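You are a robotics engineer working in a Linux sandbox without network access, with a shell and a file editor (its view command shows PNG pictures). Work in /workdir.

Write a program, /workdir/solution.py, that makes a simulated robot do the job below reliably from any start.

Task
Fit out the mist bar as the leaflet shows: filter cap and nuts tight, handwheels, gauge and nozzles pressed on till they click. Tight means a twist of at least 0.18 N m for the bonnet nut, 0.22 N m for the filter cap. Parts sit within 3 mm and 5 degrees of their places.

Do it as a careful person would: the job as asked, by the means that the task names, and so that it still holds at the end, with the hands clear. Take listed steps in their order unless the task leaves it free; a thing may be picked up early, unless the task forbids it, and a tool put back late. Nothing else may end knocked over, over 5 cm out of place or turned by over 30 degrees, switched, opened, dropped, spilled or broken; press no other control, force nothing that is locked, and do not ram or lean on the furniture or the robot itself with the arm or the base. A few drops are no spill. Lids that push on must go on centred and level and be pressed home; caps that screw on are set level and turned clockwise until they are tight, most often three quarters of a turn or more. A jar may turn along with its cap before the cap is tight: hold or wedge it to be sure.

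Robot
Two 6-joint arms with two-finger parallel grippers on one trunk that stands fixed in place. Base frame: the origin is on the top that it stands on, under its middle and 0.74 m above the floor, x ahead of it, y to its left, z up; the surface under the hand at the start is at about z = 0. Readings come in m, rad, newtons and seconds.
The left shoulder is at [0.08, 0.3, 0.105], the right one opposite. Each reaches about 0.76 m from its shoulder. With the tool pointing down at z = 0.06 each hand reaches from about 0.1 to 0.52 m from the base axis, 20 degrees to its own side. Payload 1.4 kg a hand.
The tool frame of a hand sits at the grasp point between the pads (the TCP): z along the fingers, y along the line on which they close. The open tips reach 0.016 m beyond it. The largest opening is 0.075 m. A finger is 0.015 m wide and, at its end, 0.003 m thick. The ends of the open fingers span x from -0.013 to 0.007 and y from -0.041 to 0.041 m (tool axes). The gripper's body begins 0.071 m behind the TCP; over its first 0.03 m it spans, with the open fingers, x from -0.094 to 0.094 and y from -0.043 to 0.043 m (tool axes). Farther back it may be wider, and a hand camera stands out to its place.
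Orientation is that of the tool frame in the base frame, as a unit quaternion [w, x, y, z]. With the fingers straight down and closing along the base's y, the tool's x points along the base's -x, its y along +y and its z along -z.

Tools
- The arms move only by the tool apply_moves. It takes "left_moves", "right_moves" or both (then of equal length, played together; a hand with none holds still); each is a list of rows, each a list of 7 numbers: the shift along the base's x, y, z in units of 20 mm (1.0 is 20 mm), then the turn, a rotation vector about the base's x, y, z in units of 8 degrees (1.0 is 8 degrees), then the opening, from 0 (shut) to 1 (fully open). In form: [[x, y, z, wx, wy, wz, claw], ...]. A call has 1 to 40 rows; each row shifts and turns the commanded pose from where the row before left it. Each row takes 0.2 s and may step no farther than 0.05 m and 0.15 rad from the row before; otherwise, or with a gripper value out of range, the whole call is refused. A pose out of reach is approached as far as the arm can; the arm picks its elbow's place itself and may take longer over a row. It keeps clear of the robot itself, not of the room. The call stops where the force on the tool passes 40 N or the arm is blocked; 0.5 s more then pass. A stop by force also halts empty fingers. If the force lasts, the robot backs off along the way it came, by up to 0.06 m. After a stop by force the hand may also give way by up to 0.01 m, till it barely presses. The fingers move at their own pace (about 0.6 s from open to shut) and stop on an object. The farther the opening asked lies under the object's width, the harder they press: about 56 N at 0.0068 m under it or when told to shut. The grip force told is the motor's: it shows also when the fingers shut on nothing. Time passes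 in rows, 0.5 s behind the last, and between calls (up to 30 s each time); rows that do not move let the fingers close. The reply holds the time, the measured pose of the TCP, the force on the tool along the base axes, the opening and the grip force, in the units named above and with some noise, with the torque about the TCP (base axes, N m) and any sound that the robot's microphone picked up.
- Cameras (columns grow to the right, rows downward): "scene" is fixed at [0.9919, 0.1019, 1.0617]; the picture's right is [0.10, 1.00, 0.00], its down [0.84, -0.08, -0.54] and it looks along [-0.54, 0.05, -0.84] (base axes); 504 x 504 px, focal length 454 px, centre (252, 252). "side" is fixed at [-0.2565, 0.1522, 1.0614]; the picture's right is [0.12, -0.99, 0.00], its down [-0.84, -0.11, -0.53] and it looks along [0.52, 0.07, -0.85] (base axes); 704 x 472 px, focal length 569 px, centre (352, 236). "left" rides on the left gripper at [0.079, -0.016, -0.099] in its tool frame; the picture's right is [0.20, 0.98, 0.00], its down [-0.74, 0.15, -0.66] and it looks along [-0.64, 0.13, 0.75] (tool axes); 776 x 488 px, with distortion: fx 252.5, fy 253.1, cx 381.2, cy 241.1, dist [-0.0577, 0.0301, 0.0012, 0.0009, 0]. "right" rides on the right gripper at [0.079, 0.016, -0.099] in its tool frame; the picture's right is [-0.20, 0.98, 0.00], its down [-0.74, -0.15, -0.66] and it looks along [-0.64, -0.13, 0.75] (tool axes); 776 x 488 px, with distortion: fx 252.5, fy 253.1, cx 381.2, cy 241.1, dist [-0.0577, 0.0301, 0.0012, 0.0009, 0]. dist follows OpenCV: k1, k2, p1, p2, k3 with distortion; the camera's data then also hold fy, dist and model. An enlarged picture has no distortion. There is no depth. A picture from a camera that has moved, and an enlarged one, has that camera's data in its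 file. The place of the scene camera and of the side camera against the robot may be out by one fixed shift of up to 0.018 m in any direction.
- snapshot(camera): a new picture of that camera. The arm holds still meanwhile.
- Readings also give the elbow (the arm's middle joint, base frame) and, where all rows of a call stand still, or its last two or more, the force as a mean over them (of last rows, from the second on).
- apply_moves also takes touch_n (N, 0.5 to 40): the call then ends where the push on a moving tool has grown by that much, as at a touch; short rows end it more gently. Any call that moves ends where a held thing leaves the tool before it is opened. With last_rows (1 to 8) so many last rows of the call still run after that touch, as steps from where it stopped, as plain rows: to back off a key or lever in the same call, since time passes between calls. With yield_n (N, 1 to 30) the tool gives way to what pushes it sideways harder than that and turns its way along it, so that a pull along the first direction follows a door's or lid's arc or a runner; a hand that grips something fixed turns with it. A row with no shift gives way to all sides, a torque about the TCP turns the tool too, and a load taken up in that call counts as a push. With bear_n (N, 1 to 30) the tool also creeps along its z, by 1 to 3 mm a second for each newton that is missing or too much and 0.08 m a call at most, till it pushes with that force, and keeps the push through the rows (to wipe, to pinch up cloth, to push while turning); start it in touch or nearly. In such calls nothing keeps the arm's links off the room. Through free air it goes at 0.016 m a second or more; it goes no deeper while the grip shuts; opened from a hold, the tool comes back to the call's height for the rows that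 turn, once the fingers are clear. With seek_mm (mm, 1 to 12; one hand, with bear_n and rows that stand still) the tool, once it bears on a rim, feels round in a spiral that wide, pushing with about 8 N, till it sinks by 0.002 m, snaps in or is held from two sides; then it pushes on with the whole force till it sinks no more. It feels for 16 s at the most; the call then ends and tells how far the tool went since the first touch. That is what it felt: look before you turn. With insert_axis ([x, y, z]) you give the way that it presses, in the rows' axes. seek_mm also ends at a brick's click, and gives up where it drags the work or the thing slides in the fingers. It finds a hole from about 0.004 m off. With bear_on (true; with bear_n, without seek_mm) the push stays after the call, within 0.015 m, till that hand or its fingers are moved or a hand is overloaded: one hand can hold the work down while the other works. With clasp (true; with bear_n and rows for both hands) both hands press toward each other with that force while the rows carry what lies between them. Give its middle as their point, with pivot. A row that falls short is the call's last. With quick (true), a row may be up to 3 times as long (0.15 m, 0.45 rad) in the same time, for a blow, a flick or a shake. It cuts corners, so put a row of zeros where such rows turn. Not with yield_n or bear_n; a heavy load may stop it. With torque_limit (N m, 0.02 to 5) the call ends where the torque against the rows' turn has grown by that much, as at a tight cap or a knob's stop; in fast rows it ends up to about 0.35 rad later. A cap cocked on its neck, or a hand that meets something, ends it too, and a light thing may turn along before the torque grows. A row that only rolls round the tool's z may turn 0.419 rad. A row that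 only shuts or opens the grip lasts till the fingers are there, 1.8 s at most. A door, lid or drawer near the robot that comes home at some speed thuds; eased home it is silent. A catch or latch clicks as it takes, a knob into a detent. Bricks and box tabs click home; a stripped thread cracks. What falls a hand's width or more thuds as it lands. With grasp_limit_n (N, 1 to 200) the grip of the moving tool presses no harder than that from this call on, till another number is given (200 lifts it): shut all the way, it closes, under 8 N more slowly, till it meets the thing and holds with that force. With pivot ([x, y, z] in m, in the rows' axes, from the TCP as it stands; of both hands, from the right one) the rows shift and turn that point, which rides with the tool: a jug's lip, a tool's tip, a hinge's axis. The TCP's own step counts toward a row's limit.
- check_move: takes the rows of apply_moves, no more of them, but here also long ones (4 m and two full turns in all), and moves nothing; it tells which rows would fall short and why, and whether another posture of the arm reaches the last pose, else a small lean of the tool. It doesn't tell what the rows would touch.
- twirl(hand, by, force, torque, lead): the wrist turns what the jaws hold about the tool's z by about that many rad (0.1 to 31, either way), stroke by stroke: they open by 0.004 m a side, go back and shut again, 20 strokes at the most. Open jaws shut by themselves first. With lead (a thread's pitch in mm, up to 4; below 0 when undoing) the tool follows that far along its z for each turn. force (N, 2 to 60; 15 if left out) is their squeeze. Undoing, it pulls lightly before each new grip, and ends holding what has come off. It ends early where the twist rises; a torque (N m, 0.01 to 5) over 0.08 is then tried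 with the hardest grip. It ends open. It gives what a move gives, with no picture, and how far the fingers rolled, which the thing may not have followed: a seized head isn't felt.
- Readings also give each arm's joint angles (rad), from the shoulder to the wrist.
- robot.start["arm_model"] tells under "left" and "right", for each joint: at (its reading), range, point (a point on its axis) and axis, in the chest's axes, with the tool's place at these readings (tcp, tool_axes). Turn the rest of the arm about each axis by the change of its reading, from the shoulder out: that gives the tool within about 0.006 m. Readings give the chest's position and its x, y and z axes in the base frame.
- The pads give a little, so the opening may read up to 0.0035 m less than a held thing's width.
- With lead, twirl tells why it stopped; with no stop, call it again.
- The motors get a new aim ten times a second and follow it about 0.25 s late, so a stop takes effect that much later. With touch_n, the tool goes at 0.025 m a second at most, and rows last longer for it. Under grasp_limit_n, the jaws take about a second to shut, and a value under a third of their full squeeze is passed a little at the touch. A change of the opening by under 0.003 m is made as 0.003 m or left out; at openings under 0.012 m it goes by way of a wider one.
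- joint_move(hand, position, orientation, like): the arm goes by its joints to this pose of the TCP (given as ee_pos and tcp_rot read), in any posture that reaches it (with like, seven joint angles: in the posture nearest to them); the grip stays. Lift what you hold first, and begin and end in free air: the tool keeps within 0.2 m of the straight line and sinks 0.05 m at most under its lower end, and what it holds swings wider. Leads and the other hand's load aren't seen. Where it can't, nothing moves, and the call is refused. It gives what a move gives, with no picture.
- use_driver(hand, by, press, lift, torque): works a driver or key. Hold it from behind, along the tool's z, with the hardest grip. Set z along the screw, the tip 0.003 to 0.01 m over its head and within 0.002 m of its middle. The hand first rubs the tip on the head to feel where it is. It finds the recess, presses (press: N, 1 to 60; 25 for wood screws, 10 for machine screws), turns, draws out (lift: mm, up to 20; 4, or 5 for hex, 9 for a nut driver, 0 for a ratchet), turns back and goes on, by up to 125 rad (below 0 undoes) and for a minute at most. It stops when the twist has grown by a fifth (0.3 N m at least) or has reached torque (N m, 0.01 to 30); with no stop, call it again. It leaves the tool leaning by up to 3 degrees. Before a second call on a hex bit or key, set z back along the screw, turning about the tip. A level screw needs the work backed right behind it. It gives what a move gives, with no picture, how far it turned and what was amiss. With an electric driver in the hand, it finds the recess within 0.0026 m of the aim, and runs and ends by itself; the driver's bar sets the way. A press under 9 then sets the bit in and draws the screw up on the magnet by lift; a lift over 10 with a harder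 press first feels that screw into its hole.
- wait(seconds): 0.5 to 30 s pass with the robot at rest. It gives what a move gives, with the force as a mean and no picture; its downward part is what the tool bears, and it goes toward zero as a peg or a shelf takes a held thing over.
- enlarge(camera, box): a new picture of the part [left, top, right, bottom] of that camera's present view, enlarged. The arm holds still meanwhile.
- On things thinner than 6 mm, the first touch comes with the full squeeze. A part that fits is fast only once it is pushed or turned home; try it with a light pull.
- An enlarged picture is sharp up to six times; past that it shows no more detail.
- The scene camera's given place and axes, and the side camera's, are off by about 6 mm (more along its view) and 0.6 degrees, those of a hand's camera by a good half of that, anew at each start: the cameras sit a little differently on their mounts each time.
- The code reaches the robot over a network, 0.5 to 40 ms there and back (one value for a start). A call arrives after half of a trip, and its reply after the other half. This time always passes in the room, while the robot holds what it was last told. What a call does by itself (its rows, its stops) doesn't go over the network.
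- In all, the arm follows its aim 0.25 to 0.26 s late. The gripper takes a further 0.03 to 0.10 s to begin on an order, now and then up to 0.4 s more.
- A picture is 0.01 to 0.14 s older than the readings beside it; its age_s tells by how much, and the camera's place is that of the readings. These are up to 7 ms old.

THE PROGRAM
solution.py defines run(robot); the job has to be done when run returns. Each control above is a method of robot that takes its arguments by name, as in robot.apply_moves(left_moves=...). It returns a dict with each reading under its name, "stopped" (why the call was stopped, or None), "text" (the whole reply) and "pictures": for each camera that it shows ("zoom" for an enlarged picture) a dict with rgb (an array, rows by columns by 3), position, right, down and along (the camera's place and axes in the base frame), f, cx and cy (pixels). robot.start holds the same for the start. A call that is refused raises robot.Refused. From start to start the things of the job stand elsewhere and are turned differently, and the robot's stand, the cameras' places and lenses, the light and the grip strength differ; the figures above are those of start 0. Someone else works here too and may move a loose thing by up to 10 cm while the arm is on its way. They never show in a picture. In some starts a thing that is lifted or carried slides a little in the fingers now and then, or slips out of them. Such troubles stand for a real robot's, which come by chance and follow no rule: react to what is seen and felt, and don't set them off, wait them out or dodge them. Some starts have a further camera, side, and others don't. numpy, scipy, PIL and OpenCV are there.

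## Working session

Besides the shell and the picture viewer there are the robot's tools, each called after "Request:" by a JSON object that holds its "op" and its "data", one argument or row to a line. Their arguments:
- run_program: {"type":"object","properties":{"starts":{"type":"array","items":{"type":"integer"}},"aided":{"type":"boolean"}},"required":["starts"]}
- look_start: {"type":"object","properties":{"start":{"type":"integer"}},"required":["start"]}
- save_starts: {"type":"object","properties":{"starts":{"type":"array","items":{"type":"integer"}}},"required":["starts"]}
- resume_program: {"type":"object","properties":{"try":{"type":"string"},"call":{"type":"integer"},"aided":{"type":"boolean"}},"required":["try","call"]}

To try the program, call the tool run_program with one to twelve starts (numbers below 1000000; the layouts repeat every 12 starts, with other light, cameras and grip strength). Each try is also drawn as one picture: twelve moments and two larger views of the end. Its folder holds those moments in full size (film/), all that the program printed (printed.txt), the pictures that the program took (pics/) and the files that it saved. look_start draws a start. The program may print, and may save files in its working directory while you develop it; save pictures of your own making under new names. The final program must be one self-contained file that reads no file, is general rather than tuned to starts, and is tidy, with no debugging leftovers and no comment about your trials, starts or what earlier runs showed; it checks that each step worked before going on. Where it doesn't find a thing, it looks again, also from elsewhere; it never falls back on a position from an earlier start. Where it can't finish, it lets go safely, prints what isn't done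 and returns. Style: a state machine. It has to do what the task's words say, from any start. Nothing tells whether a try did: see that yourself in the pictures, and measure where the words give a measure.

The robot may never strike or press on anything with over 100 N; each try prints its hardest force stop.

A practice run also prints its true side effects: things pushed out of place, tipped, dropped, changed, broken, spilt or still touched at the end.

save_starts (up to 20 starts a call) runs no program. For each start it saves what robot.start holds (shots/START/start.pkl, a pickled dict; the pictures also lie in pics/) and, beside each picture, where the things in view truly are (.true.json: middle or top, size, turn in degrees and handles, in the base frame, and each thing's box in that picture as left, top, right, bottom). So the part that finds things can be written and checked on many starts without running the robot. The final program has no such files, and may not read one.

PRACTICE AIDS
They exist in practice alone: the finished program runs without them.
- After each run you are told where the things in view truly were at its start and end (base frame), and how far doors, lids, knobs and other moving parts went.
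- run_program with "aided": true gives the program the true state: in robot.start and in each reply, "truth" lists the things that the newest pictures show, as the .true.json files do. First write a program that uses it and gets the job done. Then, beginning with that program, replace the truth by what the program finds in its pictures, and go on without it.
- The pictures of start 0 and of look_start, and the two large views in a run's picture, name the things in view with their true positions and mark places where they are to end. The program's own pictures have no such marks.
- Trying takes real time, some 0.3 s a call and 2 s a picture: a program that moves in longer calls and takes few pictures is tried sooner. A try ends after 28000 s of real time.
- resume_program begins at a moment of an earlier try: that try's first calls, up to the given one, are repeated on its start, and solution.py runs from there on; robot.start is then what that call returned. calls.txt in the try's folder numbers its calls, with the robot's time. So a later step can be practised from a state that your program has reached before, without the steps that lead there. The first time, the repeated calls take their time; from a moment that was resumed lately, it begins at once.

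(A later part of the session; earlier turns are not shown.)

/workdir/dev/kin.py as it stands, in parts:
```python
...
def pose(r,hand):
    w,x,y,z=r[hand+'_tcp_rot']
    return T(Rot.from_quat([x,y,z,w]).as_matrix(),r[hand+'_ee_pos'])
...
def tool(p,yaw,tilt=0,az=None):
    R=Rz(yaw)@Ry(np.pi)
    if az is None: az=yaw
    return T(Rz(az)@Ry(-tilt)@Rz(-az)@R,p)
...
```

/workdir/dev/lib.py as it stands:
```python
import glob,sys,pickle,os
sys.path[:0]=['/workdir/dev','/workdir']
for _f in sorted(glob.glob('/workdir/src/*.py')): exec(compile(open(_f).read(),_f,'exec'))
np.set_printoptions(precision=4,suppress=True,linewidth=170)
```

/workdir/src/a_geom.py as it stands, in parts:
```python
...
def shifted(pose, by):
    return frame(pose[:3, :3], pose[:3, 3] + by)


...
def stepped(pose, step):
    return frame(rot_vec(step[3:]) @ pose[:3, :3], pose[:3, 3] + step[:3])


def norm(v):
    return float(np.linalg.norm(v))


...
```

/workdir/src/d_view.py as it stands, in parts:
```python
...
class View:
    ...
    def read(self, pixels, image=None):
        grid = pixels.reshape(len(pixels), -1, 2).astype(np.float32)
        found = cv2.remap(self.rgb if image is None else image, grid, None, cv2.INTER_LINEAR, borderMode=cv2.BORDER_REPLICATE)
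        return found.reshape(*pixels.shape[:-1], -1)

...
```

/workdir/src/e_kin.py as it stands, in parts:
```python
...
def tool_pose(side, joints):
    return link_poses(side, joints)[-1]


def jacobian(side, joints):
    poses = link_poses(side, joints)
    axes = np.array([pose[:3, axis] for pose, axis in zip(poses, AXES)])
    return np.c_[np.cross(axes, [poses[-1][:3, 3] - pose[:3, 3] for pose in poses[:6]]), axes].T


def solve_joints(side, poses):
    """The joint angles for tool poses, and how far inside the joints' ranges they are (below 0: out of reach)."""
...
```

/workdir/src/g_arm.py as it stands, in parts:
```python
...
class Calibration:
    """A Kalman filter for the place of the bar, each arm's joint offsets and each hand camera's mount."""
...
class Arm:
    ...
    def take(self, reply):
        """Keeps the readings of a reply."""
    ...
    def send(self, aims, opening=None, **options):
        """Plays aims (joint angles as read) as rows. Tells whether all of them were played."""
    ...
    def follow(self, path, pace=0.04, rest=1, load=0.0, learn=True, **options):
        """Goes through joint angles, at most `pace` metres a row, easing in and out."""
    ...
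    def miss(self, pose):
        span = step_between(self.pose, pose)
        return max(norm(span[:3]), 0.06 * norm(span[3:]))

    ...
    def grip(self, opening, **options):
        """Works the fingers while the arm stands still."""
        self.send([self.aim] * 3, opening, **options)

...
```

```bash
cd /workdir && cat > solution.py <<'E'
import sys; sys.path.insert(0,'/workdir/dev')
from lib import *
import kin,time
def run(robot):
    cal=Calibration(); A=Arm(robot,'left',cal); rng=np.random.default_rng(0); log=[]
    def show(tag): print(tag,'t',A.reply['time_s'],'p',A.pose[:3,3].round(4),'lag',((A.aim-A.read)*1e3).round(0),'W',A.wrench,A.reply['stopped'] or ''); log.append((tag,A.aim.copy(),A.read.copy(),A.wrench.copy()))
    T=kin.tool((.33,.35,.08),0); A.follow([solve_joints('left',T)[0]]); show('first')
    for i in range(14):
        s=.03 if i<5 else .003 if i<10 else .001; G=stepped(T,rng.normal(size=6)*s*[1,1,.3,3,3,3]); out=[]
        if solve_joints('left',G)[1]<.02: continue
        for k in range(4):
            A.go(G); out.append(round(A.miss(G)*1e3,2))
            if out[-1]<.25: break
        print(s,out,(A.friction*1e3).round(0).tolist())
    A.grip(0)
    for k,(tilt,az) in enumerate(((0,0),(.6,.1),(.6,1.6))):
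        T=kin.tool((.33,.35,.05),0,tilt,az); A.go(T); T[2,3]=.02; A.go(T); base=tool_pose('left',A.aim)
        for z in np.arange(.01,.12,.0125):
            ok=A.send([solve_joints('left',shifted(base,[0,0,-z]))[0]]*4); show(f'press{k} {z:.3f}')
            if not ok or norm(A.wrench[:3])>25: break
        T[2,3]=.05; A.send([solve_joints('left',T)[0]]*2)
    T=kin.tool((.33,.35,.04),0); A.go(T); a0=A.aim.copy(); T[2,3]=-.03; A.go(T,.005,touch_n=6); show('touch'); print(A.reply['text'][:60],[k for k in A.reply if 'right' not in k])
    A.send([A.aim]*3); show('still'); T[2,3]=.04; A.go(T); show('up'); A.go(T); show('up')
    T=kin.tool((.34,.04,.1),-.6); A.follow([solve_joints('left',T)[0]]); T[2,3]=.025; A.go(T,within=.001); show('rack')
    for x in np.arange(.37,.43,.01):
        T[0,3]=x; A.go(T,learn=False); show('push %.2f'%x)
        if norm(A.wrench[:3])>12: break
    T[0,3]=.35; A.go(T); T[2,3]=.1; A.go(T)
    pickle.dump(log,open('log.pkl','wb'))
E
```

```text
(no output)
```

Request:
{"op": "run_program", "data": {
  "starts": [3]
}}

```text
start 3: the program ran to its end; ended at 136 s after 92 calls; force stops 0; side effects: none; picture: runs/010_start3/film.png
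truly, at the start (base frame, m): valve cartridge middle [0.494, -0.529, 0.029], turned 173.0 degrees; valve cartridge middle [0.34, -0.651, 0.029], turned 0.0 degrees; valve cartridge middle [0.314, -0.561, 0.029], turned -149.0 degrees; valve cartridge middle [0.25, -0.559, 0.029], turned -121.0 degrees; filter screen middle [0.571, -0.01, 0.031], turned 50.0 degrees; sealing ring middle [0.433, -0.03, 0.031], turned -88.0 degrees; bonnet nut middle [0.348, -0.049, 0.008], turned -43.0 degrees; red handwheel middle [0.11, -0.456, 0.008], turned 112.0 degrees; blue mist nozzle middle [0.278, -0.413, 0.014], turned -180.0 degrees; bonnet nut middle [0.122, -0.169, 0.008], turned -6.0 degrees; red handwheel middle [0.148, -0.039, 0.008], turned -177.0 degrees; orange mist nozzle middle [0.467, -0.401, 0.009], turned 25.0 degrees; bonnet nut middle [0.274, -0.634, 0.008], turned 93.0 degrees; red handwheel middle [0.242, -0.271, 0.008], turned 74.0 degrees; orange mist nozzle middle [0.133, -0.583, 0.009], turned -20.0 degrees; bonnet nut middle [0.566, -0.681, 0.008], turned -5.0 degrees
truly, at the end (base frame, m): valve cartridge middle [0.494, -0.529, 0.029], turned 173.0 degrees; valve cartridge middle [0.34, -0.651, 0.029], turned 0.0 degrees; valve cartridge middle [0.314, -0.561, 0.029], turned -149.0 degrees; valve cartridge middle [0.25, -0.559, 0.029], turned -121.0 degrees; filter screen middle [0.571, -0.01, 0.031], turned 50.0 degrees; sealing ring middle [0.437, -0.031, 0.031], turned -92.0 degrees; bonnet nut middle [0.348, -0.049, 0.008], turned -43.0 degrees; red handwheel middle [0.11, -0.456, 0.008], turned 112.0 degrees; blue mist nozzle middle [0.278, -0.413, 0.014], turned -180.0 degrees; bonnet nut middle [0.122, -0.169, 0.008], turned -6.0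 degrees; red handwheel middle [0.148, -0.039, 0.008], turned -177.0 degrees; orange mist nozzle middle [0.467, -0.401, 0.009], turned 25.0 degrees; bonnet nut middle [0.274, -0.634, 0.008], turned 93.0 degrees; red handwheel middle [0.242, -0.271, 0.008], turned 74.0 degrees; orange mist nozzle middle [0.133, -0.583, 0.009], turned -20.0 degrees; bonnet nut middle [0.566, -0.681, 0.008], turned -5.0 degrees
  1.] W [ 2.6  -1.5  17.6   0.02 -0.02  0.01] 
press0 0.035 t 74.9 p [0.3281 0.3509 0.0129] lag [   2.   73.   65. -120.  -11.    1.] W [ 3.5  -2.5  24.9   0.05  0.11  0.02] 
press1 0.010 t 84.7 p [0.3274 0.3497 0.018 ] lag [  6.  30.  48. -83.  -7.   8.] W [-5.6  -3.1  17.6   0.04  0.24  0.02] 
press1 0.022 t 86.0 p [0.3263 0.3499 0.0145] lag [   5.   68.   63. -133.  -10.    7.] W [-13.7   -4.4   32.1   -0.02   0.32   0.03] 
press2 0.010 t 96.8 p [0.331  0.3496 0.0111] lag [ -1.  18.  19. -23. -15.  -1.] W [ 0.1  -0.6   6.   -0.06  0.05 -0.04] 
press2 0.022 t 98.2 p [0.331  0.3509 0.0102] lag [  7.  37.  35. -65.   6.   0.] W [-0.8  -3.8  11.9   0.   -0.03  0.04] 
press2 0.035 t 99.5 p [0.3307 0.3505 0.009 ] lag [  20.   60.   44. -104.   28.   -4.] W [-1.   -8.   18.9   0.02 -0.07 -0.01] 
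press2 0.048 t 100.8 p [0.3305 0.3503 0.0079] lag [  35.   79.   56. -149.   53.   -9.] W [ -2.9  -11.7   25.6    0.02  -0.3   -0.03] 
touch t 109.4 p [0.3296 0.3495 0.0161] lag [ 3.  5.  4.  5. -6.  5.] W [ 0.2  -0.8   1.2   0.08 -0.08  0.01] stopped in row 12 (left hand): the force on the tool changed by as much as was asked; the commanded pose now lies on the row's line, as far along as the tool got
time_s: 109.4
left_ee_pos: [0.3295, 0.3503, 0.0157]
left_tcp ['stopped', 'text', 'time_s', 'left_ee_pos', 'left_tcp_rot', 'left_contact_force', 'left_torque', 'left_finger_gap', 'left_grasp_force', 'left_joint angles', 'left_elbow', "left joints allow a turn about the tool's z of", 'chest position', 'chest axes', 'stopped in row 12 (left hand)', 'pictures']
still t 110.5 p [0.3293 0.3495 0.016 ] lag [ 2.  4.  5.  2. -7.  4.] W [-2.5  -2.2   0.    0.1  -0.03  0.04] 
up t 112.3 p [0.3292 0.3503 0.0405] lag [ -2. -22. -11.   9.  -8.   2.] W [ 0.4  -0.5  -3.3   0.05 -0.06  0.06] 
up t 113.2 p [0.3308 0.3513 0.04  ] lag [-18.  12.   1. -11. -30. -18.] W [-2.6   1.2   0.8  -0.1   0.02 -0.1 ] 
rack t 123.1 p [0.3411 0.0381 0.027 ] lag [ 0. 17. -3.  9. -5.  2.] W [-7.3   5.3  -1.1   0.03 -0.06  0.06] 
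push 0.37 t 125.3 p [0.3687 0.0397 0.0269] lag [  2.  30. -20.  18. -26.   7.] W [-8.4   5.1  -2.3  -0.1   0.01  0.08] 
push 0.38 t 126.9 p [0.3802 0.04   0.0259] lag [ -0.  21.  -9.  12. -28.  -0.] W [-8.9   6.2  -2.1  -0.06 -0.03  0.11] 
push 0.39 t 128.5 p [0.3869 0.041  0.0267] lag [  2.  29. -21.   9. -28.   3.] W [-9.6   5.4  -1.4  -0.03 -0.02  0.03] 
push 0.40 t 130.2 p [0.3958 0.0411 0.0273] lag [  3.  27. -16.   1. -28.   6.] W [-11.2    6.7   -0.9   -0.09   0.     0.08]
```

```bash
cd /workdir && head -20 runs/010_start3/printed.txt | cut -c1-200; cd dev; python - <<'E'
from lib import *
L=pickle.load(open('/workdir/runs/010_start3/log.pkl','rb'))
T=np.array([-jacobian('left',r).T@w for t,a,r,w in L if 'press' in t]); D=np.array([a-r for t,a,r,w in L if 'press' in t])
for j in range(6): print(j,np.polyfit(D[:,j],T[:,j],1),(T[:,j]@D[:,j]/(D[:,j]@D[:,j])).round(1))
print(np.c_[D*1e3,T].round(2))
for t,a,r,w in L:
    if 'press' not in t: print(t,((a-r)*1e3).round(),(-jacobian('left',r).T@w/STIFFNESS*1e3).round())
E
```

```text
first t 2.2 p [0.3315 0.3493 0.0782] lag [ 10. -28.  22. -16. -13.  14.] W [ 6.2  -0.5   0.7  -0.05  0.04  0.06] 
0.03 [1.46, 1.2, 2.11, 2.91] [[10.0, 12.0, 21.0, 12.0, 13.0, 11.0], [5.0, 19.0, 17.0, 11.0, 12.0, 8.0]]
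0.03 [1.78, 2.06, 0.95, 1.4] [[9.0, 13.0, 16.0, 9.0, 13.0, 10.0], [6.0, 19.0, 13.0, 10.0, 12.0, 8.0]]
0.03 [3.1, 2.64, 1.46, 1.52] [[5.0, 10.0, 9.0, 10.0, 12.0, 5.0], [12.0, 16.0, 17.0, 9.0, 10.0, 14.0]]
0.03 [2.0, 1.56, 1.12, 1.66] [[4.0, 9.0, 19.0, 10.0, 12.0, 6.0], [11.0, 21.0, 16.0, 14.0, 11.0, 13.0]]
0.03 [1.76, 0.86, 2.59, 0.92] [[4.0, 13.0, 12.0, 5.0, 12.0, 8.0], [11.0, 21.0, 12.0, 11.0, 8.0, 10.0]]
0.003 [2.19, 1.58, 0.4, 0.78] [[7.0, 13.0, 14.0, 5.0, 12.0, 8.0], [8.0, 23.0, 14.0, 11.0, 12.0, 9.0]]
0.003 [1.46, 0.63, 0.63, 0.61] [[5.0, 13.0, 15.0, 9.0, 9.0, 8.0], [10.0, 22.0, 15.0, 13.0, 14.0, 12.0]]
0.003 [0.44, 0.31, 0.86, 0.48] [[3.0, 14.0, 13.0, 6.0, 7.0, 6.0], [10.0, 20.0, 15.0, 12.0, 12.0, 12.0]]
0.003 [1.81, 1.04, 1.12, 0.47] [[8.0, 14.0, 17.0, 7.0, 10.0, 8.0], [10.0, 23.0, 15.0, 14.0, 13.0, 12.0]]
0.003 [0.55, 2.51, 2.25, 1.0] [[6.0, 11.0, 12.0, 5.0, 10.0, 6.0], [10.0, 24.0, 15.0, 14.0, 13.0, 13.0]]
0.001 [1.57, 0.63, 1.6, 1.48] [[7.0, 8.0, 19.0, 5.0, 10.0, 10.0], [7.0, 26.0, 14.0, 13.0, 11.0, 11.0]]
0.001 [1.78, 0.68, 0.17] [[8.0, 8.0, 20.0, 4.0, 9.0, 11.0], [7.0, 26.0, 10.0, 13.0, 10.0, 10.0]]
0.001 [1.38, 0.58, 0.76, 0.8] [[8.0, 9.0, 20.0, 4.0, 9.0, 6.0], [9.0, 25.0, 9.0, 14.0, 10.0, 12.0]]
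0.001 [1.23, 0.3, 0.43, 1.26] [[7.0, 11.0, 19.0, 6.0, 8.0, 6.0], [9.0, 23.0, 12.0, 13.0, 7.0, 13.0]]
press0 0.010 t 72.2 p [0.3293 0.3508 0.0154] lag [  3.  19.  31. -38. -11.   2.] W [ 0.8  -1.2   9.2   0.05 -0.1   0.02] 
press0 0.022 t 73.5 p [0.3295 0.3511 0.0148] lag [  2.  41.  56. -84. -11.   1.] W [ 2.6  -1.5  17.6   0.02 -0.02  0.01] 
press0 0.035 t 74.9 p [0.3281 0.3509 0.0129] lag [   2.   73.   65. -120.  -11.    1.] W [ 3.5  -2.5  24.9   0.05  0.11  0.02] 
press1 0.010 t 84.7 p [0.3274 0.3497 0.018 ] lag [  6.  30.  48. -83.  -7.   8.] W [-5.6  -3.1  17.6   0.04  0.24  0.02] 
press1 0.022 t 86.0 p [0.3263 0.3499 0.0145] lag [   5.   68.   63. -133.  -10.    7.] W [-13.7   -4.4   32.1   -0.02   0.32   0.03] 
0 [80.6135  0.2854] 93.4
1 [74.7459  0.7982] 88.6
2 [94.0335 -1.1329] 71.8
3 [6.7603 0.0268] 6.5
4 [15.9983  0.1137] 16.5
5 [16.7056 -0.0262] 16.1
[[   3.29   19.32   30.82  -37.73  -11.42    1.79    0.34    2.5     2.01   -0.16   -0.12    0.07]
 [   2.15   40.77   55.8   -84.15  -11.41    0.66    0.53    4.71    4.08   -0.2    -0.18    0.08]
 [   2.46   72.84   64.96 -120.38  -11.41    0.96    0.83    6.48    5.57   -0.44   -0.27    0.13]
 [   6.12   30.42   48.12  -83.16   -7.27    8.47    0.52    3.68    3.3     0.09   -0.25    0.07]
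 [   4.53   67.9    63.32 -132.91  -10.15    7.15    0.45    6.44    4.92   -0.43   -0.25    0.12]
 [  -1.01   17.61   18.7   -22.77  -15.16   -0.52    0.21    1.43    0.92   -0.39    0.37   -0.19]
 [   6.73   37.45   34.73  -65.12    5.77    0.35    0.95    2.87    1.7    -0.81    0.51   -0.12]
 [  20.43   60.48   44.17 -104.36   27.8    -4.02    2.13    4.62    2.89   -1.15    0.65   -0.18]
 [  35.27   79.15   56.13 -148.86   52.83   -9.23    3.05    6.3     3.59   -1.67    0.87   -0.13]]
first [ 10. -28.  22. -16. -13.  14.] [  5.   4.  23. 137. -28.   8.]
touch [ 3.  5.  4.  5. -6.  5.] [ 3.  5.  4.  5. -6.  5.]
still [ 2.  4.  5.  2. -7.  4.] [  5.  -3. -12. -63. -20.  14.]
up [ -2. -22. -11.   9.  -8.   2.] [ 1. -9. -6. 29. -7.  8.]
up [-18.  12.   1. -11. -30. -18.] [ -4.   0.  -8. -64.  18. -15.]
rack [ 0. 17. -3.  9. -5.  2.] [   4.  -13.  -35. -209.   -8.    5.]
push 0.37 [  2.  30. -20.  18. -26.   7.] [   6.  -20.  -39. -219.  -30.   10.]
push 0.38 [ -0.  21.  -9.  12. -28.  -0.] [   3.  -20.  -41. -245.  -13.   11.]
push 0.39 [  2.  29. -21.   9. -28.   3.] [   8.  -17.  -39. -252.  -28.    7.]
push 0.40 [  3.  27. -16.   1. -28.   6.] [   7.  -17.  -42. -301.  -30.   11.]
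```

```bash
cd /workdir
cat > solution.py <<'E'
import sys; sys.path.insert(0,'/workdir/dev')
from lib import *
import kin,time
def run(robot):
    cal=Calibration(); A=Arm(robot,'left',cal); log=[]
    def rec(tag): log.append((tag,A.reply['time_s'],A.aim.copy(),A.read.copy(),A.wrench.copy()))
    T=kin.tool((.36,.35,.1),0,.3); A.follow([solve_joints('left',T)[0]],rest=3); q=A.read.copy(); A.send([q]*3); rec('c')
    sc=np.array([.6,1,1,1,1,1])
    for d in list(np.arange(2,41,2))+list(np.arange(38,-41,-2)): A.send([q+d*1e-3*sc]); rec('ramp')
    for k in range(4): A.take(robot.wait(seconds=2)); rec('wait')
    for n in (1,3,8,20):
        for s in (1,-1):
            A.send(np.linspace(A.aim,q+s*.05,n+1)[1:]); rec(f'mv{n}'); A.send([A.aim]); rec('more'); A.send([A.aim]*4); rec('more')
    r=robot.check_move(left_moves=[[0,0,1,0,0,0,1]]); print(r['text'][:700])
    P=tool_pose('left',q); x,y,z,w=Rotation.from_matrix(P[:3,:3]).as_quat()
    A.take(robot.joint_move(hand='left',position=P[:3,3].tolist(),orientation=[w,x,y,z])); A.aim=q.copy(); rec('jm'); print(A.reply['text'][:200])
    for s in (1,-1): A.send(np.linspace(A.aim,q+s*.05,9)[1:]); A.send([A.aim]); rec('after')
    pickle.dump(log,open('log.pkl','wb'))
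E
```

```text
(no output)
```

Request:
{"op": "run_program", "data": {
  "starts": [3]
}}

```text
start 3: the program ran to its end; ended at 101 s after 96 calls; force stops 0; side effects: none; picture: runs/011_start3/film.png
truly, at the start (base frame, m): valve cartridge middle [0.494, -0.529, 0.029], turned 173.0 degrees; valve cartridge middle [0.34, -0.651, 0.029], turned 0.0 degrees; valve cartridge middle [0.314, -0.561, 0.029], turned -149.0 degrees; valve cartridge middle [0.25, -0.559, 0.029], turned -121.0 degrees; filter screen middle [0.571, -0.01, 0.031], turned 50.0 degrees; sealing ring middle [0.433, -0.03, 0.031], turned -88.0 degrees; bonnet nut middle [0.348, -0.049, 0.008], turned -43.0 degrees; red handwheel middle [0.11, -0.456, 0.008], turned 112.0 degrees; blue mist nozzle middle [0.278, -0.413, 0.014], turned -180.0 degrees; bonnet nut middle [0.122, -0.169, 0.008], turned -6.0 degrees; red handwheel middle [0.148, -0.039, 0.008], turned -177.0 degrees; orange mist nozzle middle [0.467, -0.401, 0.009], turned 25.0 degrees; bonnet nut middle [0.274, -0.634, 0.008], turned 93.0 degrees; red handwheel middle [0.242, -0.271, 0.008], turned 74.0 degrees; orange mist nozzle middle [0.133, -0.583, 0.009], turned -20.0 degrees; bonnet nut middle [0.566, -0.681, 0.008], turned -5.0 degrees
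truly, at the end (base frame, m): valve cartridge middle [0.494, -0.529, 0.029], turned 173.0 degrees; valve cartridge middle [0.34, -0.651, 0.029], turned 0.0 degrees; valve cartridge middle [0.314, -0.561, 0.029], turned -149.0 degrees; valve cartridge middle [0.25, -0.559, 0.029], turned -121.0 degrees; filter screen middle [0.571, -0.01, 0.031], turned 50.0 degrees; sealing ring middle [0.433, -0.03, 0.031], turned -88.0 degrees; bonnet nut middle [0.348, -0.049, 0.008], turned -43.0 degrees; red handwheel middle [0.11, -0.456, 0.008], turned 112.0 degrees; blue mist nozzle middle [0.278, -0.413, 0.014], turned -180.0 degrees; bonnet nut middle [0.122, -0.169, 0.008], turned -6.0 degrees; red handwheel middle [0.148, -0.039, 0.008], turned -177.0 degrees; orange mist nozzle middle [0.467, -0.401, 0.009], turned 25.0 degrees; bonnet nut middle [0.274, -0.634, 0.008], turned 93.0 degrees; red handwheel middle [0.242, -0.271, 0.008], turned 74.0 degrees; orange mist nozzle middle [0.133, -0.583, 0.009], turned -20.0 degrees; bonnet nut middle [0.566, -0.681, 0.008], turned -5.0 degrees
every row is in reach
time_s: 95.5
left_ee_pos: [0.3691, 0.3513, 0.109]
left_tcp_rot: [0.174, -0.005, 0.985, 0.009]
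left_contact_force: [-0.3, -0.6, 1.6]
left_torque: [0.02, -0.07, 0.06]
left_finger_gap: 0.075
left_grasp_f
```

```bash
cd /workdir/dev; python - <<'E'
from lib import *
L=pickle.load(open(sorted(glob.glob('/workdir/runs/*/log.pkl'))[-1],'rb')); q=L[0][2]
for t,s,a,r,w in L: print('%-5s %5.1f %4.0f'%(t,s,(a-q)[1]*1e3),' '.join('%6.1f'%v for v in (r-q)*1e3),'|',' '.join('%4.0f'%v for v in (a-r)*1e3))
E
```

```text
c       4.1    0   -2.6    1.9   -1.0    1.1   -0.9   -1.6 |    3   -2    1   -1    1    2
ramp    4.9    2   -0.3    1.4   -1.3    1.8   -0.1   -2.3 |    2    1    3    0    2    4
ramp    5.6    4   -0.6    1.0   -0.8    1.8   -0.2   -2.6 |    3    3    5    2    4    7
ramp    6.4    6   -0.6    1.0   -0.5    1.5    0.1   -1.6 |    4    5    6    5    6    8
ramp    7.1    8    0.2    0.8    0.1    1.1    0.0    0.2 |    5    7    8    7    8    8
ramp    7.9   10   -0.0    0.4    0.9    0.6   -0.0    4.0 |    6   10    9    9   10    6
ramp    8.6   12    0.0    1.7    2.4    1.9    0.0    4.0 |    7   10   10   10   12    8
ramp    9.4   14    0.2    4.0    1.8    6.2    0.1    4.2 |    8   10   12    8   14   10
ramp   10.1   16    1.1    3.7    4.0    6.4    6.3    6.0 |    9   12   12   10   10   10
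ramp   10.8   18    0.7    3.1    6.0    5.9    6.2    7.6 |   10   15   12   12   12   10
ramp   11.6   20    3.8    6.4    9.6    6.0    9.0   11.8 |    8   14   10   14   11    8
ramp   12.3   22    5.5   10.5   10.8    7.7   10.9   15.5 |    8   12   11   14   11    6
ramp   13.1   24    6.1    9.7   16.7    7.5   11.0   16.1 |    8   14    7   16   13    8
ramp   13.8   26    6.9   17.0   15.3   17.7   14.0   18.9 |    9    9   11    8   12    7
ramp   14.6   28    7.8   15.7   17.7   18.7   14.2   21.8 |    9   12   10    9   14    6
ramp   15.3   30   10.2   16.0   18.2   18.9   18.3   22.2 |    8   14   12   11   12    8
ramp   16.1   32   13.6   23.9   20.9   20.3   21.1   26.6 |    6    8   11   12   11    5
ramp   16.8   34   12.6   25.3   18.5   25.3   20.9   27.6 |    8    9   16    9   13    6
ramp   17.6   36   14.7   27.2   24.1   26.8   23.1   28.6 |    7    9   12    9   13    7
ramp   18.3   38   15.1   26.2   26.0   25.7   25.8   30.1 |    8   12   12   12   12    8
ramp   19.1   40   15.5   26.0   26.8   30.1   25.9   30.6 |    8   14   13   10   14    9
ramp   19.8   38   15.0   26.7   26.4   32.0   26.2   32.0 |    8   11   12    6   12    6
ramp   20.6   36   15.4   26.8   26.7   31.4   25.9   30.4 |    6    9    9    5   10    6
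ramp   21.3   34   15.0   26.8   26.7   31.6   26.2   32.0 |    5    7    7    2    8    2
ramp   22.3   32   14.7   26.7   26.8   31.5   26.2   31.7 |    5    5    5    0    6    0
ramp   23.0   30   15.4   26.8   26.7   31.4   25.9   30.4 |    3    3    3   -1    4   -0
ramp   23.8   28   14.7   26.7   26.8   31.5   26.2   31.7 |    2    1    1   -4    2   -4
ramp   24.5   26   14.0   26.9   26.6   31.5   26.0   31.0 |    2   -1   -1   -5    0   -5
ramp   25.3   24   13.8   27.4   25.7   32.0   25.2   30.8 |    1   -3   -2   -8   -1   -7
ramp   26.0   22   14.7   27.4   25.3   32.4   26.2   30.7 |   -2   -5   -3  -10   -4   -9
ramp   26.8   20   12.2   26.7   26.1   30.2   24.8   29.2 |   -0   -7   -6  -10   -5   -9
ramp   27.5   18   11.1   25.0   27.5   28.5   25.0   28.1 |   -0   -7  -10  -10   -7  -10
ramp   28.2   16   10.8   26.4   25.3   29.3   25.0   25.8 |   -1  -10   -9  -13   -9  -10
ramp   29.0   14   11.5   25.5   25.1   27.4   25.1   24.4 |   -3  -12  -11  -13  -11  -10
ramp   29.7   12   10.7   25.7   24.5   27.9   25.4   25.7 |   -3  -14  -12  -16  -13  -14
ramp   30.5   10    8.9   25.8   23.7   23.4   20.0   20.9 |   -3  -16  -14  -13  -10  -11
ramp   31.2    8    8.8   25.2   23.2   21.5   16.0   17.8 |   -4  -17  -15  -14   -8  -10
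ramp   32.0    6    8.8   25.4   20.8   19.7   16.0   15.8 |   -5  -19  -15  -14  -10  -10
ramp   32.8    4    9.3   26.4   17.8   19.8   13.1   12.3 |   -7  -22  -14  -16   -9   -8
ramp   33.6    2    9.2   22.9   20.9   11.3   11.1   11.2 |   -8  -21  -19   -9   -9   -9
ramp   34.3    0    8.2   20.7   18.5   12.9    9.3   10.2 |   -8  -21  -19  -13   -9  -10
ramp   35.1   -2    7.5   18.8   14.8    7.4    9.1    9.5 |   -9  -21  -17   -9  -11  -11
ramp   36.0   -4    3.5   17.2   10.0    4.8    6.9    8.5 |   -6  -21  -14   -9  -11  -13
ramp   36.8   -6    2.3   18.6    6.9    6.6    4.1    2.3 |   -6  -25  -13  -13  -10   -8
ramp   37.5   -8    1.6   11.7    6.9    3.4    1.9   -2.3 |   -6  -20  -15  -11  -10   -6
ramp   38.3  -10   -1.0    9.8    7.2    1.0    0.0   -3.0 |   -5  -20  -17  -11  -10   -7
ramp   39.0  -12   -1.2    9.3   -1.2    2.9   -1.1   -3.2 |   -6  -21  -11  -15  -11   -9
ramp   39.8  -14   -0.2    3.2    1.6   -1.7   -2.8   -4.2 |   -8  -17  -16  -12  -11  -10
ramp   40.5  -16   -1.9    3.9   -0.0   -0.9   -6.7   -8.0 |   -8  -20  -16  -15   -9   -8
ramp   41.2  -18   -3.0    5.4   -6.8    1.4   -7.0   -9.0 |   -8  -23  -11  -19  -11   -9
ramp   42.0  -20   -3.7   -0.3   -6.7   -5.0  -10.2  -12.7 |   -8  -20  -13  -15  -10   -7
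ramp   42.7  -22   -4.5   -1.3   -6.2   -6.5  -11.9  -11.6 |   -9  -21  -16  -16  -10  -10
ramp   43.5  -24   -4.5   -7.7   -9.8   -7.5  -11.9  -11.6 |  -10  -16  -14  -17  -12  -12
ramp   44.2  -26   -7.2   -8.4  -10.0   -8.6  -14.1  -14.2 |   -8  -18  -16  -17  -12  -12
ramp   45.0  -28  -10.3   -7.8  -11.8  -13.4  -17.1  -21.2 |   -7  -20  -16  -15  -11   -7
ramp   45.7  -30  -10.8   -8.4  -12.4  -14.1  -18.6  -21.9 |   -7  -22  -18  -16  -11   -8
ramp   46.5  -32  -13.0  -12.4  -13.8  -17.7  -23.7  -25.1 |   -6  -20  -18  -14   -8   -7
ramp   47.4  -34  -13.3  -11.1  -23.1  -14.7  -23.8  -25.3 |   -7  -23  -11  -19  -10   -9
ramp   48.2  -36  -15.2  -17.5  -20.9  -23.6  -28.1  -28.2 |   -6  -19  -15  -12   -8   -8
ramp   48.9  -38  -14.6  -19.2  -20.1  -26.7  -27.8  -29.6 |   -8  -19  -18  -11  -10   -8
ramp   49.7  -40  -15.1  -19.3  -21.1  -25.5  -28.0  -31.1 |   -9  -21  -19  -14  -12   -9
wait   52.2  -40  -15.6  -19.8  -22.3  -25.9  -28.2  -33.6 |   -8  -20  -18  -14  -12   -6
wait   54.7  -40  -16.2  -19.9  -23.4  -26.7  -28.4  -34.1 |   -8  -20  -17  -13  -12   -6
wait   57.3  -40  -16.6  -19.0  -26.0  -25.0  -27.9  -32.6 |   -7  -21  -14  -15  -12   -7
wait   59.8  -40  -16.6  -20.5  -25.7  -25.8  -27.9  -32.7 |   -7  -20  -14  -14  -12   -7
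mv1    61.1   50   47.0   39.2   35.0   38.9   33.0   38.0 |    3   11   15   11   17   12
more   61.8   50   47.4   39.9   35.0   40.1   40.1   47.3 |    3   10   15   10   10    3
more   63.1   50   47.6   39.2   36.2   39.4   39.8   45.6 |    2   11   14   11   10    4
mv1    64.3  -50  -36.7  -38.8  -39.2  -20.9  -23.5  -26.8 |  -13  -11  -11  -29  -26  -23
more   65.0  -50  -44.4  -40.2  -39.1  -28.8  -42.8  -39.5 |   -6  -10  -11  -21   -7  -11
more   66.4  -50  -45.3  -39.8  -40.2  -28.0  -45.1  -42.3 |   -5  -10  -10  -22   -5   -8
mv3    67.5   50   47.6   43.3   30.9   35.8   32.1   35.6 |    2    7   19   14   18   14
more   68.3   50   47.5   41.6   34.6   36.9   42.1   45.4 |    3    8   15   13    8    5
more   69.6   50   47.5   43.1   33.3   38.6   42.1   45.5 |    2    7   17   11    8    4
mv3    70.8  -50  -31.9  -29.6  -44.9  -23.5  -26.4  -21.8 |  -18  -20   -5  -26  -24  -28
more   71.5  -50  -32.2  -31.8  -43.8  -30.4  -35.7  -27.2 |  -18  -18   -6  -20  -14  -23
more   72.9  -50  -32.2  -31.4  -44.6  -30.0  -35.7  -27.3 |  -18  -19   -5  -20  -14  -23
mv8    75.0   50   41.3   41.9   32.9   36.3   35.2   38.3 |    9    8   17   14   15   12
more   75.8   50   41.4   42.0   33.3   39.7   38.9   39.4 |    9    8   17   10   11   11
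more   77.1   50   41.8   41.7   34.0   39.3   39.0   39.8 |    8    8   16   11   11   10
mv8    79.3  -50  -42.4  -30.0  -24.9  -40.1  -35.8  -37.4 |   -8  -20  -25  -10  -14  -13
more   80.0  -50  -43.2  -30.1  -27.0  -41.0  -38.1  -40.1 |   -7  -20  -23   -9  -12  -10
more   81.4  -50  -43.6  -29.4  -28.4  -40.2  -38.2  -40.5 |   -6  -21  -22  -10  -12   -9
mv20   85.9   50   38.5   38.4   32.5   40.0   32.9   39.5 |   12   12   17   10   17   11
more   86.7   50   39.3   40.6   33.0   41.4   35.1   40.3 |   11    9   17    9   15   10
more   88.0   50   39.4   40.3   33.7   41.0   35.1   40.4 |   11   10   16    9   15   10
mv20   92.6  -50  -47.7  -28.0  -33.9  -33.1  -42.3  -38.6 |   -2  -22  -16  -17   -8  -11
more   93.3  -50  -47.8  -31.9  -32.6  -35.5  -42.3  -38.7 |   -2  -18  -17  -15   -8  -11
more   94.7  -50  -47.7  -31.2  -34.1  -34.7  -41.5  -36.8 |   -2  -19  -16  -15   -8  -13
jm     95.5    0   -6.5  -18.5  -14.3  -20.3  -18.9  -16.6 |    7   18   14   20   19   17
after  98.4   50   37.7   37.0   31.2   44.6   34.8   36.7 |   12   13   19    5   15   13
after 101.3  -50  -43.3  -33.2  -36.2  -28.6  -40.1  -40.3 |   -7  -17  -14  -21  -10  -10
```

```bash
cd /workdir; ls; wc -l src/* dev/*.py
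```

```text
dev
mont.py
pics
runs
shots
solution.py
src
start0
v
   85 src/a_geom.py
  119 src/b_solids.py
   73 src/c_models.py
  167 src/d_view.py
   69 src/e_kin.py
   86 src/f_room.py
  181 src/g_arm.py
   71 dev/barmodel.py
   20 dev/cam.py
   50 dev/exp.py
   40 dev/exp2.py
   49 dev/kin.py
    4 dev/lib.py
   17 dev/rect.py
   54 dev/shapes.py
    9 dev/t1.py
   30 dev/t10.py
   28 dev/t11.py
   27 dev/t12.py
   49 dev/t13.py
   17 dev/t14.py
   28 dev/t2.py
   14 dev/t3.py
   24 dev/t4.py
   31 dev/t5.py
   12 dev/t6.py
    6 dev/t7.py
   23 dev/t8.py
   27 dev/t9.py
 1410 total
```

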